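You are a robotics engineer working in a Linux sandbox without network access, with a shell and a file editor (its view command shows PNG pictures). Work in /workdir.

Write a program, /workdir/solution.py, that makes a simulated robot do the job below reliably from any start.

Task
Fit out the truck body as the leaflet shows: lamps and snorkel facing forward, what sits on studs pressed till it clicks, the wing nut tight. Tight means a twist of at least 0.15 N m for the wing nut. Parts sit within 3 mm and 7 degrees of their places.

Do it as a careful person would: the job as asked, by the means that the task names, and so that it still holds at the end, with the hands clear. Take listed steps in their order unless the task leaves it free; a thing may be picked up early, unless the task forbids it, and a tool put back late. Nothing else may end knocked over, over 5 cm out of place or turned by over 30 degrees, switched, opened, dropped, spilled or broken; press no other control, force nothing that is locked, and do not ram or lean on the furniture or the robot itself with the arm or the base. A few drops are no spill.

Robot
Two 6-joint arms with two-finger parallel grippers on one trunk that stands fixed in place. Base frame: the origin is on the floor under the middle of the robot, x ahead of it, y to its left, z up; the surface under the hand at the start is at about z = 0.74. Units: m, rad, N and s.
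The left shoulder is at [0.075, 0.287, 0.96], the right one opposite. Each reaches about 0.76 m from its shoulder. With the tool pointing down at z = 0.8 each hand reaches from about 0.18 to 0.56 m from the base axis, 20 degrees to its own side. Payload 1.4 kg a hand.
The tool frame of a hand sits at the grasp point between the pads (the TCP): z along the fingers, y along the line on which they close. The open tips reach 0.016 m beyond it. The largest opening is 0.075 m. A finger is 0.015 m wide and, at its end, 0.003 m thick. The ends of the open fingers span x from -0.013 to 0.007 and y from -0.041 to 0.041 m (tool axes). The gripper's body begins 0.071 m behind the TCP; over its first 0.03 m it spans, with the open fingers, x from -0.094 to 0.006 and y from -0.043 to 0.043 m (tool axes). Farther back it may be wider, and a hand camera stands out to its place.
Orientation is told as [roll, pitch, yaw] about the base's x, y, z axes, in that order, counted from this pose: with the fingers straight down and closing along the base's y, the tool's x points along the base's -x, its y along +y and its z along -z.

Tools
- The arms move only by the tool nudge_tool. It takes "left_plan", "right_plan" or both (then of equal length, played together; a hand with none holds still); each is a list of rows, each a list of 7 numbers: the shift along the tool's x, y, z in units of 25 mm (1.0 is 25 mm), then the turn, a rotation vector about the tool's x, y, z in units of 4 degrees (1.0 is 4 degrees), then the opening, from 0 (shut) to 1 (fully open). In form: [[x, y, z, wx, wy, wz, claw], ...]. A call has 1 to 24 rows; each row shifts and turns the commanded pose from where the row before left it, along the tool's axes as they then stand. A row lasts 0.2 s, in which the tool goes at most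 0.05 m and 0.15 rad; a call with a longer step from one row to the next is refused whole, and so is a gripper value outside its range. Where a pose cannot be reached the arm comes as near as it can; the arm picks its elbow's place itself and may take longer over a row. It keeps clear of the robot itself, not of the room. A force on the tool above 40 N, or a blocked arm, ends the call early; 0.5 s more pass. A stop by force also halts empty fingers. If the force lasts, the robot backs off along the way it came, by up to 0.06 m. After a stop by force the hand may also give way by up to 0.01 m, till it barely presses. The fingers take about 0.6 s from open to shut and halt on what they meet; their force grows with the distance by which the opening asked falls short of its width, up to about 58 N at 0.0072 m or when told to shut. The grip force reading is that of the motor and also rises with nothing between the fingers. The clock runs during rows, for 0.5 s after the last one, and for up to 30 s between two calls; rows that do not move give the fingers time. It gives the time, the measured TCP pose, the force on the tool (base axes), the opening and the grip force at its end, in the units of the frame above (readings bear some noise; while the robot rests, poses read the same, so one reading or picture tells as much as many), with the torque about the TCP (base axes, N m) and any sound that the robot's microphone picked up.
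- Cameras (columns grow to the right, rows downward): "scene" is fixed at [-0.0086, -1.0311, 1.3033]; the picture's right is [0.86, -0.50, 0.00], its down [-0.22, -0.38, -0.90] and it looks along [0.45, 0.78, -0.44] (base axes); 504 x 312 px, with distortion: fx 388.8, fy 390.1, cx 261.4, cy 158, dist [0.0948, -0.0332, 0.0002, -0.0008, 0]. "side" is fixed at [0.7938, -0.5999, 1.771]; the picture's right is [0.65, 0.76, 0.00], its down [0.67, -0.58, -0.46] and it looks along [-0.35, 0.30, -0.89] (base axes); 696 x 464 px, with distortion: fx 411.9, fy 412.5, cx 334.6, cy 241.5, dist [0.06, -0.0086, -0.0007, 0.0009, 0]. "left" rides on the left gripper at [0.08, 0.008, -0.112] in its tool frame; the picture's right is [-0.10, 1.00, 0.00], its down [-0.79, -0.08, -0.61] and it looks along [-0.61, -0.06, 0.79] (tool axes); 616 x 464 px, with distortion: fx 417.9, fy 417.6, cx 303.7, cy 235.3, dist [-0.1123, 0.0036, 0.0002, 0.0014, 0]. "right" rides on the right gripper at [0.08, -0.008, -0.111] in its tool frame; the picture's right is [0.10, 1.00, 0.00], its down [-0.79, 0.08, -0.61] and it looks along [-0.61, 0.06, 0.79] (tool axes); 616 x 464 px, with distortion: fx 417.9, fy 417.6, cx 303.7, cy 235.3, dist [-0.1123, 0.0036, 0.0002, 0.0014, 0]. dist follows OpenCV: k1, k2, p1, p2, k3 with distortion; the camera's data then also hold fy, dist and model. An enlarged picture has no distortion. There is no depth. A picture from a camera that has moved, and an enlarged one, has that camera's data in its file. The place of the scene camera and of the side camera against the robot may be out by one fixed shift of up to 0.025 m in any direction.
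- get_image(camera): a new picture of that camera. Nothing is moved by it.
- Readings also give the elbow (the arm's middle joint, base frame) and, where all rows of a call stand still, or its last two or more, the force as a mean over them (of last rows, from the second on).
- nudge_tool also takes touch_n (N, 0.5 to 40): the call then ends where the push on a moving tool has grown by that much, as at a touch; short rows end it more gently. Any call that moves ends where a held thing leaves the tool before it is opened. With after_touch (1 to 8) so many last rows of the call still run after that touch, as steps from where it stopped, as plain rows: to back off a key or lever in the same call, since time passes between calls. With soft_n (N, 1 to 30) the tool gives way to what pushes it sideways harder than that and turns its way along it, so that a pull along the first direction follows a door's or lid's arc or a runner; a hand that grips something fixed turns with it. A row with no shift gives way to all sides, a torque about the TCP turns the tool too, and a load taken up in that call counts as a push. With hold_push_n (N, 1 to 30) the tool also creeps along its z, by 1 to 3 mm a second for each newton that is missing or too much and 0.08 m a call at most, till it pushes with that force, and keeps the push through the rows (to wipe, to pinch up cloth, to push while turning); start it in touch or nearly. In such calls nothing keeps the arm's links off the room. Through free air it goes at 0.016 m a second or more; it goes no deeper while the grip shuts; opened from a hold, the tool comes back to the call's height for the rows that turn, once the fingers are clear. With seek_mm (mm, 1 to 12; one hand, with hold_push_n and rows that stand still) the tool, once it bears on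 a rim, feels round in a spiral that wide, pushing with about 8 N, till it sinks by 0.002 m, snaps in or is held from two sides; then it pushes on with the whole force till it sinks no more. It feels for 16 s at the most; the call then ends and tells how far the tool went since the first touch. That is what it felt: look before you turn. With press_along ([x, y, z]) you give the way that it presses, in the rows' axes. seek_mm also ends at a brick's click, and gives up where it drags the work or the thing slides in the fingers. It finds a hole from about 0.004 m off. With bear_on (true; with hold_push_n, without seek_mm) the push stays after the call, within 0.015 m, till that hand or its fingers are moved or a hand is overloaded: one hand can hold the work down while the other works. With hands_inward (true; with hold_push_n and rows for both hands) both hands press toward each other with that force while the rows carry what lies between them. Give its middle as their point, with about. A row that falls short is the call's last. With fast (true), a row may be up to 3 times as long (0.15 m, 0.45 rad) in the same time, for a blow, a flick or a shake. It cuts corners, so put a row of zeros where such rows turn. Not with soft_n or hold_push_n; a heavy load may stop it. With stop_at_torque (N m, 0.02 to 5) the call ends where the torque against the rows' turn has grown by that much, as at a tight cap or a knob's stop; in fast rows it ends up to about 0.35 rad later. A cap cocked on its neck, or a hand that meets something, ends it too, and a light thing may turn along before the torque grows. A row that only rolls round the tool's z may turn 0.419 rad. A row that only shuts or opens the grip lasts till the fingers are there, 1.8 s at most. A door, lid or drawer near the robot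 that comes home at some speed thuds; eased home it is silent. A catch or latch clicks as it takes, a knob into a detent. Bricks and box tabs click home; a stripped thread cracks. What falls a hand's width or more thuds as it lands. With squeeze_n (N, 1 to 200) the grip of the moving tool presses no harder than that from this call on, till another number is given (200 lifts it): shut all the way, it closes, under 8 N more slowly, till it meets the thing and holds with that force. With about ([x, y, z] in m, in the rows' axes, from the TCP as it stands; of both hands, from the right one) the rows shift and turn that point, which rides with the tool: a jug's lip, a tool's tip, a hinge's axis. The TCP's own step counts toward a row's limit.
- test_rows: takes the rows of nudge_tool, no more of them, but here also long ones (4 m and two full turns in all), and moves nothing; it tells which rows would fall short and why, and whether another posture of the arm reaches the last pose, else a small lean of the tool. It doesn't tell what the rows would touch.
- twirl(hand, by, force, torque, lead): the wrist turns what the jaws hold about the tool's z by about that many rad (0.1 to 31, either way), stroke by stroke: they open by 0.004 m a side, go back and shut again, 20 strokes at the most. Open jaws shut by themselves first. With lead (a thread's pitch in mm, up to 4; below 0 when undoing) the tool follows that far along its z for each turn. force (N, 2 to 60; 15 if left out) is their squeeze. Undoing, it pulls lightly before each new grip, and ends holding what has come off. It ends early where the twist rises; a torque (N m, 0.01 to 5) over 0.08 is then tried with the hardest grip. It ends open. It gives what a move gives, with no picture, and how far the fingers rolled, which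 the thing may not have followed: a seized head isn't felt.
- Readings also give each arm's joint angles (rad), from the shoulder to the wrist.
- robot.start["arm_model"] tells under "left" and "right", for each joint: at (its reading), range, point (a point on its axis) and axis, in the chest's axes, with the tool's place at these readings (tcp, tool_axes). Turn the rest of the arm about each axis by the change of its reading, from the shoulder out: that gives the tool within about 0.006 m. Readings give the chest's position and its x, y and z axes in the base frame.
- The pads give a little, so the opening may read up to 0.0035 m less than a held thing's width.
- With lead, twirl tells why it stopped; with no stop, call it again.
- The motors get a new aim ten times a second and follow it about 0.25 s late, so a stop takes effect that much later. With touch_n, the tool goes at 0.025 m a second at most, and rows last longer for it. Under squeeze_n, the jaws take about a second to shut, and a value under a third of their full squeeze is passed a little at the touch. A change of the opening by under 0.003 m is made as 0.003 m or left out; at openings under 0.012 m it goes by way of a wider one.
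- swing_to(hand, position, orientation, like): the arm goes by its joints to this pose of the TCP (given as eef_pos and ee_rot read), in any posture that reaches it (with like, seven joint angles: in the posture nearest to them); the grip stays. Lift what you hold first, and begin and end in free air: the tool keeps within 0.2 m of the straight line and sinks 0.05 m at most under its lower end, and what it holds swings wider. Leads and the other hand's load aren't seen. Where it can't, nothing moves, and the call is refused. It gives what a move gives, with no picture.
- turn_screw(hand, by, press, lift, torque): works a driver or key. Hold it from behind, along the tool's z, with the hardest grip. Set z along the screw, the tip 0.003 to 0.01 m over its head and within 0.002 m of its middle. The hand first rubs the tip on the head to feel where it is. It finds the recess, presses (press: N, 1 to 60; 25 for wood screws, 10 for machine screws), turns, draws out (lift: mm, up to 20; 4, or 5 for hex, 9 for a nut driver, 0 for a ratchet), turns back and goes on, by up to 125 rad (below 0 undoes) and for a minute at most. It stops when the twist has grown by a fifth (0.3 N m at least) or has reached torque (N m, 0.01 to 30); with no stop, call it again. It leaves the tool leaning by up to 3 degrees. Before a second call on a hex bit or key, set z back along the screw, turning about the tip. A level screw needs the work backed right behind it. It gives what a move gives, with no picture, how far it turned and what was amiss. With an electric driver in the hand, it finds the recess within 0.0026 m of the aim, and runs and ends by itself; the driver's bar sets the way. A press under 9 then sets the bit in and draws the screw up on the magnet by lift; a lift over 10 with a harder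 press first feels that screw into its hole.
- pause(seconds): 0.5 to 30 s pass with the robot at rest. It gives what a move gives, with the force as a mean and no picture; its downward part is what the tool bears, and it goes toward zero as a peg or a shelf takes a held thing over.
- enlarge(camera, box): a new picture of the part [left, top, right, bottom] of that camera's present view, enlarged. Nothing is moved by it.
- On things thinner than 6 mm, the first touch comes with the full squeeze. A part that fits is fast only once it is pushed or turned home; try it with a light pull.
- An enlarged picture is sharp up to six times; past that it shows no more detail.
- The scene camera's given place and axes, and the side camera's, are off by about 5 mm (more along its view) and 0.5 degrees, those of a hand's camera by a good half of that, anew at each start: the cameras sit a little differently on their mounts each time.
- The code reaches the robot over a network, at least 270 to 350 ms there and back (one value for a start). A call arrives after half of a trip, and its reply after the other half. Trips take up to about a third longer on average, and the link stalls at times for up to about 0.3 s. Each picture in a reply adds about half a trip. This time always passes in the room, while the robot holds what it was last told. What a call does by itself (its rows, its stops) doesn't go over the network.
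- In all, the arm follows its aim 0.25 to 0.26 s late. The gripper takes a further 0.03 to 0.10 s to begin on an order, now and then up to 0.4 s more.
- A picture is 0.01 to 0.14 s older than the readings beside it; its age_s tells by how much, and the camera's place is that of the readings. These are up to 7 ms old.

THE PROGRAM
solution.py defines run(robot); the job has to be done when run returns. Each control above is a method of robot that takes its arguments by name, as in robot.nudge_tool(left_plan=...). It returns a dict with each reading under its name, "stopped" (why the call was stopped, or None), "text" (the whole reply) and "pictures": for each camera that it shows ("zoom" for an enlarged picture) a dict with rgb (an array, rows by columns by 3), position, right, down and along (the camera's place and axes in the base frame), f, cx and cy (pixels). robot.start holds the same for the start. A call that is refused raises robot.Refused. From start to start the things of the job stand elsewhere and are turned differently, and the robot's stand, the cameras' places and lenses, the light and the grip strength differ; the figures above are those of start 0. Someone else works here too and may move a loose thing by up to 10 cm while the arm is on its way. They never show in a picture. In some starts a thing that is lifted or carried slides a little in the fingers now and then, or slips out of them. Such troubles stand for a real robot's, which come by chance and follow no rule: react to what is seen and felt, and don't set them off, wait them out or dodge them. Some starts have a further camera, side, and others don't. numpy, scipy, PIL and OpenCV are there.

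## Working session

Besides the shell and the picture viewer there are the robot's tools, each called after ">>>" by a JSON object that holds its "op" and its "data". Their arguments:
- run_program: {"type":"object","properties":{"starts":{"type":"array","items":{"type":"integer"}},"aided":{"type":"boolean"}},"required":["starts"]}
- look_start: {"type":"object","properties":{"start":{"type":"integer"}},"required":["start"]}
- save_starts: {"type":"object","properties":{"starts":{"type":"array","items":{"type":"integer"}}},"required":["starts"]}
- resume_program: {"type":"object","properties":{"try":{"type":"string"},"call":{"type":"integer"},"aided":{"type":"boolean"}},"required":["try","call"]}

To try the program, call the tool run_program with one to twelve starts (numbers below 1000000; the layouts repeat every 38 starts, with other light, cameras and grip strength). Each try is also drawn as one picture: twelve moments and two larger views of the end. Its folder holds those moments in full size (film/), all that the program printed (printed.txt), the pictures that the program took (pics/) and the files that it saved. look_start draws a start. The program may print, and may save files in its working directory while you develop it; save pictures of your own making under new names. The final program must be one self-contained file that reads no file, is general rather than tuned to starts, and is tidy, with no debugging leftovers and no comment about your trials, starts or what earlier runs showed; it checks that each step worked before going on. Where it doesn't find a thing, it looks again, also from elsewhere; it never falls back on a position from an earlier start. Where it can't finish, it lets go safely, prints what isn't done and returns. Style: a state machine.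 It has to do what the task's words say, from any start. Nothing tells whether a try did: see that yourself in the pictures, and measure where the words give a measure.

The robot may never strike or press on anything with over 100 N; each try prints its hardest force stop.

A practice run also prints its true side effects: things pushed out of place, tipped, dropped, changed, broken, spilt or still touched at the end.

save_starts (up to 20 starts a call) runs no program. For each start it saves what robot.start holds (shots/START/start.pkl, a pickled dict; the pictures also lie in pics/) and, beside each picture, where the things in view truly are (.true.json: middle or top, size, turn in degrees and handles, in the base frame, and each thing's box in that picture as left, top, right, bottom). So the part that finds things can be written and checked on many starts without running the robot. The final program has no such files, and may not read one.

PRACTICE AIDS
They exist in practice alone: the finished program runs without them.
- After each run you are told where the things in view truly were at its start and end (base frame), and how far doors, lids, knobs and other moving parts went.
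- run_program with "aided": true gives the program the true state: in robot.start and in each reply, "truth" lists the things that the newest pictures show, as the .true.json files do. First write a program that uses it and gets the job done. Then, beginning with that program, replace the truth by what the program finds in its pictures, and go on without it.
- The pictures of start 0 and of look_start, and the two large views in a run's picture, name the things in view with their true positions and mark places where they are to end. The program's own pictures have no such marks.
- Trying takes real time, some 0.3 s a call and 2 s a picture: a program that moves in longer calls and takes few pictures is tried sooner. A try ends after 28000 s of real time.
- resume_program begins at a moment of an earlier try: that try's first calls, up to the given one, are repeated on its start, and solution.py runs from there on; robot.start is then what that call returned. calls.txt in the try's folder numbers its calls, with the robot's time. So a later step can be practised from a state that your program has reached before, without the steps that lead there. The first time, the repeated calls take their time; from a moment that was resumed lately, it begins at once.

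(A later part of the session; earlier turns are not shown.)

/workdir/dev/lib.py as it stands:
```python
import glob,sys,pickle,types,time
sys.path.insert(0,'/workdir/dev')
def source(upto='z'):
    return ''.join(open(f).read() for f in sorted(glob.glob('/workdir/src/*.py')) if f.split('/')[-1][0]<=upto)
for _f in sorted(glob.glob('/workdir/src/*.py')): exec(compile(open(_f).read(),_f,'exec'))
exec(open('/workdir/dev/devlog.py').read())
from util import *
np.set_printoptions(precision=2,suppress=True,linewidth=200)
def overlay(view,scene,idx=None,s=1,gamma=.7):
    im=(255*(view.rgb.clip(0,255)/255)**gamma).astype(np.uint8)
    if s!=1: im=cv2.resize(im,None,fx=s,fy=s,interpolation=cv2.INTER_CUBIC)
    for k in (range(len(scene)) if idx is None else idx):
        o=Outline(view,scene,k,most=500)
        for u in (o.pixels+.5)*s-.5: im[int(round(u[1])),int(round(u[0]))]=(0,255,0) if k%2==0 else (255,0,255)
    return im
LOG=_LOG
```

```bash
cd /workdir; ls; wc -l src/*; cat dev/dry.py
```

```text
C.pkl
F.pkl
L.pkl
R.pkl
S0.pkl
build.py
dev
dyn0.pkl
dyn7.pkl
fixed1.pkl
fixed13.pkl
fixed21.pkl
grip.pkl
layouts.py
mont.py
pics
runs
shots
solution.py
src
start0
survey0.pkl
tmp
   192 src/a_geometry.py
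   213 src/b_shapes.py
   392 src/c_vision.py
   203 src/d_arm.py
   213 src/e_parts.py
   388 src/f_world.py
   276 src/g_motion.py
   321 src/h_survey.py
   330 src/i_plan.py
   377 src/j_hands.py
   217 src/k_job.py
  3122 total
exec(open('/workdir/dev/lib.py').read())
import os;os.chdir('/workdir/tmp');LOG['file']=open('/dev/null','w');LOG['cases']=False
LAY=pickle.load(open('/workdir/L.pkl','rb'))
START=pickle.load(open('/workdir/shots/0/start.pkl','rb'))
def layout(i,seed=None):
    W=World(START)
    for n,p in LAY[i]: Thing(W,n,p)
    ly=W.named('leaflet')[0].middle[1];W.span=np.array([(.4,ly-.62),(.5,ly+.62)])
    if seed is not None:
        rng=np.random.default_rng(seed*100+i)
        for a in W.arms.values(): a.errors[:-6]=(rng.normal(size=len(a.DOUBTS))*a.DOUBTS)[:-6]
    return W


# ---- a dry run: the real job with ideal motion and no pictures
EV=[]
def keep(job,tag=''):
    if LOG['t']>9000: raise SystemExit
    LOG['last']=freeze(job)
def truly(t): return ''
def _move(self,arm,postures,free=True):
    P=np.array(postures);W=self.world;job=self.job
    if len(P):
        if slack(P).min()<-0.035: log('LIMIT',arm.hand,slack(P).min());EV.append('limit')
        P=P.clip(LOWEST,HIGHEST)
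        balls=self.bulk(arm);n=len(hand_balls(0))
        obs=[t for t in W.things if not t.rides_on(arm)]
        for t in obs:
            own=job.move is not None and t is job.move.thing and arm.opening==0
            c=clearance(placed(arm.tool(P),balls[:n]),[(t.solid,t.pose)],0).min() if not own else 1
            c2=clearance(placed(arm.tool(P),balls[n:]),[(t.solid,t.pose)],0).min() if len(balls)>n and not getattr(self,'seating',0) else 1
            if c<-0.0008 or c2<-0.0025: log('HIT',arm.hand,t.name,c/MM,c2/MM);EV.append('hit:'+t.name)
        if shyness(forward(arm.hand,P)).min()<-0.004: log('SHY',shyness(forward(arm.hand,P)).min()/MM);EV.append('shy')
        if self.elbow_room(arm,P,balls).min()<-0.01: log('ARMS',self.elbow_room(arm,P,balls).min()/MM);EV.append('arms')
        arm.q=arm.aim=P[-1];arm.read=forward(arm.hand,arm.q);LOG['t']+=.2*len(P)+1.5
Driver.move=_move
Driver.anchor=lambda self,arm:None
def _play(self,arm,aims,**o): return True
Driver.play=_play
def _grip(self,arm,opening,**o):
    arm.opening=min(opening,OPEN);arm.width=arm.opening if opening>0 else 0 if getattr(self,'poking',0) else self.job.move.grasp.width;LOG['t']+=1.5
Driver.grip=_grip
def jump(driver,arm,tool):
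    q,m=arm.posture(tool);driver.move(arm,[q])
def _settle(self,arm,goal,rows,within,tries=8): jump(self,arm,goal);LOG['t']+=4
Driver.settle=_settle
def _look(self,camera,things,*a): LOG['t']+=1;return {t:True for t in things}
Surveyor.look=_look
Surveyor.survey=lambda self:None
Surveyor.search=lambda self:None
World.fuse=lambda *a,**k:None
def _land(self,arm,point,drop,force=0): jump(self.driver,arm,shift(-drop*Z)@arm.pose)
Handler.land=_land
def _enter(self,arm,base,seat,attempt):
    self.hover(arm,base,seat,0);self.driver.seating=1;jump(self.driver,arm,base.pose@seat@inv(arm.held.local));self.driver.seating=0;return True
Handler.enter=_enter
def _press(self,arm,point): self.driver.clicks+=1;return True
Handler.press=_press
def _poke(self,arm,thing,tool):
    self.driver.poking=1;self.driver.grip(arm,0);self.driver.poking=0
    self.go(arm,*[shift(h*Z)@thing.pose@tool for h in (.03,.02)]);self.driver.glide(arm,thing.pose@tool);self.driver.glide(arm,shift(.025*Z)@arm.pose,free=False);self.driver.clicks+=1
Handler.poke=_poke
def _tow(self,arm,truck,goal):
    hold=inv(truck.pose)@arm.pose
    for p in slide(truck.pose,goal,.015):
        truck.local=p;jump(self.driver,arm,p@hold)
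        for t in self.world.things:
            if t.parent is None and t is not truck and clearance(placed(t.pose,t.solid.balls),[(truck.solid,p)],0)<0: EV.append('bulldoze:'+t.name)
    EV.append('tow');self.back_off(arm)
Handler.tow=_tow
def _screw(self,arm,nut,start,angle):
    truck=nut.parent;self.driver.grip(arm,.043);tool=truck.pose@start
    self.go(arm,*[shift(h*Z)@tool for h in (.045,.03,.022)]);self.driver.glide(arm,tool)
    post=nut.pose[:3,3];self.driver.move(arm,arm.posture(wound(tool,post,np.linspace(0,angle,9)))[0])
    EV.append(f'stroke{angle/DEG:.0f}/{lean(arm.pose)/DEG:.0f}');self.driver.glide(arm,shift(.03*Z)@arm.pose,free=False)
Handler.screw=_screw
_log=log
def log(*a):
    if a[0] in('TROUBLE',):
        if not any(e[0]=='{' for e in EV): open(f'/workdir/tmp/tr_{LOG["id"]}.z','wb').write(LOG['last'])
        EV.append('{'+f'{a[1]}: {a[2]}'+'}')
        if sum(e[0]=='{' for e in EV)>=int(os.environ.get('FAILS',4)): raise SystemExit
    if a[0]=='PUT': EV.append('put:'+a[1])
    if a[0]=='PLAN' and len(a)>5: LOG['worst']=max(LOG.get('worst',(0,'')),(round(min(a[5]-a[7],99),1),a[1]))
    if a[0]=='BERTH' and norm(a[1]-a[2])>0: EV.append(f'{a[1]}->{a[2]}')
    if a[0]=='PLAN rescue': EV.append('rescue:'+a[1])
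    _log(*a)
_route=Driver.route
def route2(self,arm,goal,margin=.022):
    r=_route(self,arm,goal,margin)
    if margin<.02 and r is not None: EV.append(f'lax{margin*1000:.0f}')
    if r is None and margin<.006:
        LOG['nr']=LOG.get('nr',0)+1
        open(f'/workdir/tmp/nr_{LOG["id"]}_{LOG["nr"]}.z','wb').write(freeze((self.world,arm.hand,goal)))
    return r
Driver.route=route2
def dry(i,seed):
    LOG['id']=f'{i}_{seed}';LOG['nr']=0
    EV.clear();LOG['t']=0;LOG['worst']=(0,'');LOG['file']=open(f'/workdir/tmp/dry{i}_{seed}.txt','w',buffering=1);t0=time.time()
    job=Job(types.SimpleNamespace(start={}),layout(i,seed));job.driver.robot=None;job.driver.job=job;job.driver.reply={'left_finger_force':0,'right_finger_force':0}
    try:
        with contextlib.redirect_stdout(None): job.run(job.survey)
    except SystemExit: pass
    ev=[f'{k}{"*"+str(n) if n>1 else ""}' for k,n in collections.Counter(e for e in EV if not e.startswith('put:')).items()]
    print(i,'OK ' if len(job.fitted)==17 and not sum(job.failures.values()) else 'BAD',len(job.fitted),f'{time.time()-t0:.0f}s t{LOG["t"]:.0f} puts',sum(e.startswith('put:') for e in EV),'P'*('put:pallet' in EV),LOG['worst'][1],LOG['worst'][0],' '.join(ev),flush=True)
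    return job
if __name__=='__main__':
    for a in sys.argv[2:]:
        for i in range(int(a.split('-')[0]),int(a.split('-')[-1])+1): dry(i,int(sys.argv[1]))
```

```bash
cd /workdir; diff -r tmp/src_1240 src
```

```text
diff -r tmp/src_1240/d_arm.py src/d_arm.py
80a81,84
> def from_shoulders(points):
>     return cdist(points[:, :2], [SHOULDERS[hand][:2] for hand in HANDS])
> 
> 
diff -r tmp/src_1240/e_parts.py src/e_parts.py
14a15
>     lopsided: bool = False  # it is hard to fit the thing by this hold
177c178
<                      [Pinch((0, side * 62, z), Y, 8, (6, 4, 2), 1) for side in SIDES for z in (19, 27, 48)],
---
>                      [Pinch((0, side * 62, z), Y, 8, (6, 4, 2), 1, lopsided=True) for side in SIDES for z in (19, 27, 48)],
diff -r tmp/src_1240/f_world.py src/f_world.py
5,6c5,9
< PALM = Shape(palm())
< FINGERS = [Shape([(corners * (1, side, 1), paint, edges) for corners, paint, edges in finger()]) for side in SIDES]
---
> def jaw(side, width):
>     return [((corners + width / 2 / MM * Y) * (1, side, 1), paint, edges) for corners, paint, edges in finger()]
> 
> 
> PALM, FINGERS = Shape(palm()), [Shape(jaw(side, 0)) for side in SIDES]
62c65
<         self.home = local
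---
>         self.home, self.faith = local, 0  # how much speaks for its facing the way it is thought to
69a73,76
>     def bottom(self):
>         return carry(self.pose, self.solid.corners)[:, 2].min()
> 
>     @property
280a288,301
>     def table(self):
>         """The table's axes, and the corners of a part of it that is sure: where its grid showed or things stood, and to both sides of the leaflet."""
>         axes = self.grid.pose if self.grid else np.eye(4)
>         feet = [carry(inv(axes) @ thing.home, thing.solid.corners[(thing.solid.corners @ thing.home[2, :3]).argsort()[:8]]) for thing in self.things]
>         sides = [carry(inv(axes), leaflet.middle) + 0.56 * side * Y for leaflet in self.named('leaflet') for side in SIDES]
>         sure = np.vstack([np.vstack(feet + sides)[:, :2], self.span])
>         return axes, sure.min(0), sure.max(0)
> 
>     def inland(self, points):
>         """How far within that part some points are."""
>         axes, low, high = self.table()
>         flat = carry(inv(axes), points)[..., :2]
>         return np.minimum(flat - low, high - flat).min(-1)
> 
334,343c355,365
<         """Sets a hand's camera right against the fingers that it shows."""
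<         arm = view.camera.parent
<         for k, side in enumerate(SIDES):
<             scene, offset = self.scene(view.camera.pose @ view.offset), shift(side * Y * arm.width / 2)
<             index, change = len(self.things) + 3 * HANDS.index(arm.hand) + 1 + k, adjoint(inv(offset))
<             spread = change @ self.spread_between(view.camera, arm) @ change.T + spread_of(0.3, 0.2)
<             match = Match(view, scene, index, spread, search(view, scene, index, spread)[0])
<             log('   finger', arm.hand, match.quality, match.length, match.surprise)  # dev
<             if match.quality > 0.4 and match.surprise < 30:
<                 self.accept(view, arm, match, spread_of(0.4, 0.3), offset)
---
>         """Sets a hand's camera right against the fingers that it shows, if they are wide open."""
>         arm, floor = view.camera.parent, spread_of(0.3, 0.3)
>         if arm.width < 0.04 or arm.held is not None:
>             return
>         jaws = Shape([piece for side in SIDES for piece in jaw(side, arm.width)])
>         scene = [(shape, inv(view.camera.local @ view.offset)) for shape in (jaws, PALM)]
>         spread = self.spread_between(view.camera, arm) + 4 * floor
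>         match = Match(view, scene, 0, spread, search(view, scene, 0, spread)[0])
>         log('   finger', arm.hand, match.quality, match.length, match.surprise, (carry(view.camera.local @ view.offset @ match.place, 0.016 * Z) - 0.016 * Z) / MM)  # dev
>         if match.quality > 0.55:
>             self.accept(view, arm, match, floor)
diff -r tmp/src_1240/g_motion.py src/g_motion.py
213a214,220
>     def perils(self, arm, postures, obstacles):
>         """How bad a fall of the held thing would be in each of some postures: from high up, onto something, out of reach or off the table."""
>         points = forward(arm.hand, postures.reshape(-1, 6))[:, :3, 3]
>         below = clearance(np.c_[points[:, :2], np.tile((TABLE_Z + 0.06, 0), (len(points), 1))][:, None], obstacles, 0)
>         perils = (points[:, 2] - TABLE_Z) / 0.1 + 2 * (below < 0.025) + np.clip((from_shoulders(points).min(1) - 0.48) / 0.03, 0, 5)
>         return (perils + np.clip((0.06 - self.world.inland(points)) / 0.015, 0, 6)).reshape(postures.shape[:-1])
> 
223a231,233
>         if arm.held is not None:
>             perils = self.perils(arm, 0.75 * nodes + 0.25 * nodes[:, None], obstacles)
>             lengths = spans * (1 + perils + perils.T) / 5 + 0.06
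diff -r tmp/src_1240/h_survey.py src/h_survey.py
34a35,41
> def rate(view, scene, index, spread):
>     """Fits a shape of a scene to a view: how much speaks for it in all, the match, and how much its paints do."""
>     match = Match(view, scene, index, spread, search(view, scene, index, spread)[0])
>     likely, area = coverage(view, [*scene[:index], (scene[index][0], match.place), *scene[index + 1:]], index)
>     return likely * area + 0.01 * (match.quality - 0.35) * match.length, match, likely
> 
> 
66a74,75
>         if camera.parent is not None and around is None:
>             self.world.see_fingers(view)
85a95,107
>     def check_facing(self, camera, thing):
>         """Weighs what a camera shows of which way round a thing is that looks much the same from behind."""
>         view, index = self.driver.picture(camera, thing.middle, 1.5 * thing.solid.radius), self.world.things.index(thing)
>         if view is not None:
>             scene, spread = self.world.scene(camera.pose @ view.offset), self.world.spread_between(camera, thing) + spread_of(1, 3)
>             ahead, about = (rate(view, [*scene[:index], (thing.solid, scene[index][1] @ turn), *scene[index + 1:]], index, spread)[0] for turn in spins(2))
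>             thing.faith += (ahead - about) / max(ahead, about, 500 * MM ** 2)
>             log('   faces', thing.name, ahead * 1e3, about * 1e3, thing.faith, truly(thing))  # dev
>         if thing.faith < -0.04:
>             thing.faith = -thing.faith
>             self.world.relabel(thing, spins(2)[1])
>             raise Trouble(f'the {thing.name} faces the other way')
> 
141,145c163
<                 guess = search(view, scene, len(scene) - 1, spread)[0]
<                 match = Match(view, scene, len(scene) - 1, spread, guess)
<                 scene[-1] = (kind.solid, match.place)
<                 likely, area = coverage(view, scene, len(scene) - 1)
<                 worth = likely * area + 0.01 * (match.quality - 0.35) * match.length
---
>                 worth, match, likely = rate(view, scene, len(scene) - 1, spread)
160c178
<             if shown > (0.7 if name == 'rack' else 0.5) and quality > 0.58 + 0.05 * (room < 0.008) + 0.4 * max(0.75 - shown, 0):
---
>             if shown > {'rack': 0.7, 'snorkel': 0.9}.get(name, 0.5) and quality > 0.58 + 0.05 * (room < 0.008) + 0.4 * max(0.75 - shown, 0):
166a185
>         thing.faith = 0
275,276c294,295
<         if view.camera.parent is not None:
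<             self.world.see_grid(view)
---
>         self.world.see_fingers(view)
>         self.world.see_grid(view)
301,303c320
<             view = self.driver.picture(self.world.cameras[hand])
<             self.world.see_fingers(view)
<             self.take_in(view)
---
>             self.take_in(self.driver.picture(self.world.cameras[hand]))
diff -r tmp/src_1240/i_plan.py src/i_plan.py
35,38d34
< def from_shoulders(points):
<     return cdist(points[:, :2], [SHOULDERS[hand][:2] for hand in HANDS])
< 
< 
52c48
<     return nut.parent is truck and beside < 2.5 * MM and above < 10 * MM and tilt < 15 * DEG
---
>     return nut.parent is truck and beside < 5 * MM and above < 11 * MM and tilt < 15 * DEG
117c113,114
<         return costs.reshape(len(self.arms), len(places), len(grasps))
---
>         lopsided = np.array([grasp.pinch.lopsided and entry is not None for grasp in grasps])
>         return costs.reshape(len(self.arms), len(places), len(grasps)) + 3 * REGRASP * lopsided
135c132
<             return (low.min(1) > carry(thing.pose, thing.solid.corners)[:, 2].min() - 3 * MM) & (np.max([backward(hand, tools)[1] for hand in HANDS], 0) > -0.1)
---
>             return (low.min(1) > thing.bottom - 3 * MM) & (np.max([backward(hand, tools)[1] for hand in HANDS], 0) > -0.1)
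138,145d134
<     def table(self):
<         """The table's axes, and the corners of a part of it that is sure: where its grid showed or things stood, and to both sides of the leaflet."""
<         axes = self.world.grid.pose if self.world.grid else np.eye(4)
<         feet = [carry(inv(axes) @ thing.home, thing.solid.corners[(thing.solid.corners @ thing.home[2, :3]).argsort()[:8]]) for thing in self.world.things]
<         sides = [carry(inv(axes), leaflet.middle) + 0.56 * side * Y for leaflet in self.world.named('leaflet') for side in SIDES]
<         sure = np.vstack([np.vstack(feet + sides)[:, :2], self.world.span])
<         return axes, sure.min(0), sure.max(0)
< 
148c137
<         axes, low, high = self.table()
---
>         axes, low, high = self.world.table()
162c151
<         (axes, low, high), found = self.table(), []
---
>         found = []
165,166c154
<             flat, room = carry(inv(axes), balls[..., :3])[..., :2], clearance(balls, obstacles + self.reserved, 0, 0.035)
<             brink = np.minimum(flat - low, high - flat).min((1, 2)) + 0.3 * kind.solid.radius
---
>             room, brink = clearance(balls, obstacles + self.reserved, 0, 0.035), self.world.inland(balls[..., :3]).min(1) + 0.3 * kind.solid.radius
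280c268
<     def reach(self, step, place):
---
>     def reach(self, step, place, urgency):
286c274
<         passing = REGRASP * (from_shoulders(loose) > ARMS_LENGTH).any(0)
---
>         passing = REGRASP * urgency ** 2 * (from_shoulders(loose) > ARMS_LENGTH).any(0)
296c284
<             yield from (weight * min(self.reach(step, place), 8) for step, weight in weights.items() if weight)
---
>             yield from (weight * min(self.reach(step, place, urgency if step is steps[0] else 1), 8) for step, weight in weights.items() if weight)
diff -r tmp/src_1240/j_hands.py src/j_hands.py
7a8
> HEAVIEST = 6  # N, more than any part weighs
57a59,60
>         if thing.name == 'snorkel':
>             self.surveyor.check_facing(self.world.cameras[arm.hand], thing)
63c66
<             self.land(arm, carry(arm.pose, 0.016 * Z), (placed(arm.pose, hand_balls(arm.width)) @ (0, 0, 1, -1)).min() - TABLE_Z)
---
>             self.land(arm, carry(arm.pose, 0.016 * Z), (placed(arm.pose, hand_balls(arm.width)) @ (0, 0, 1, -1)).min() - thing.bottom)
72a76
>         start, base = arm.pose, thing.parent
75,81c79,89
<         if grasp.rough:
<             return self.driver.glide(arm, shift(height * Z) @ arm.pose, free=False)
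<         about = adjoint(inv(thing.local) @ shift(carry(thing.local, np.multiply(grasp.pinch.point, MM))))
<         self.world.doubt(thing, about @ spread_of((0.5, 3, 0.5), (3, 2, 3)) @ about.T)
<         self.world.fuse(arm, thing, inv(grasp.tool), inv(about @ spread_of((100, 0.4, 100), (4, 90, 4)) @ about.T))
<         self.driver.glide(arm, shift(height * Z) @ arm.pose, free=False)
<         self.check_hold(arm)
---
>         if not grasp.rough:
>             about = adjoint(inv(thing.local) @ shift(carry(thing.local, np.multiply(grasp.pinch.point, MM))))
>             self.world.doubt(thing, about @ spread_of((0.5, 3, 0.5), (3, 2, 3)) @ about.T)
>             self.world.fuse(arm, thing, inv(grasp.tool), inv(about @ spread_of((100, 0.4, 100), (4, 90, 4)) @ about.T))
>         self.driver.glide(arm, shift(height * Z) @ start, free=False)
>         if arm.force[2] < -HEAVIEST:
>             self.driver.glide(arm, start, free=False)
>             self.release(arm, base)
>             raise Trouble(f'the {thing.name} does not come off')
>         if not grasp.rough:
>             self.check_hold(arm)
153,154c161,162
<         low, floor = (carry(at, thing.solid.corners)[:, 2].min() for at in (thing.pose, place))
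<         self.land(arm, carry(arm.pose, 0.01 * Z), low - floor, 2)
---
>         floor = carry(place, thing.solid.corners)[:, 2].min()
>         self.land(arm, carry(arm.pose, 0.01 * Z), thing.bottom - floor, 2)
157c165
<         if not (rough or insist) and carry(thing.pose, thing.solid.corners)[:, 2].min() > floor + 6 * MM:
---
>         if not (rough or insist) and thing.bottom > floor + 6 * MM:
257c265
<         for _ in range(4):
---
>         for enough in (2, 3, 4, 5):
260c268
<             if height < 2 * MM:
---
>             if height < enough * MM:
```

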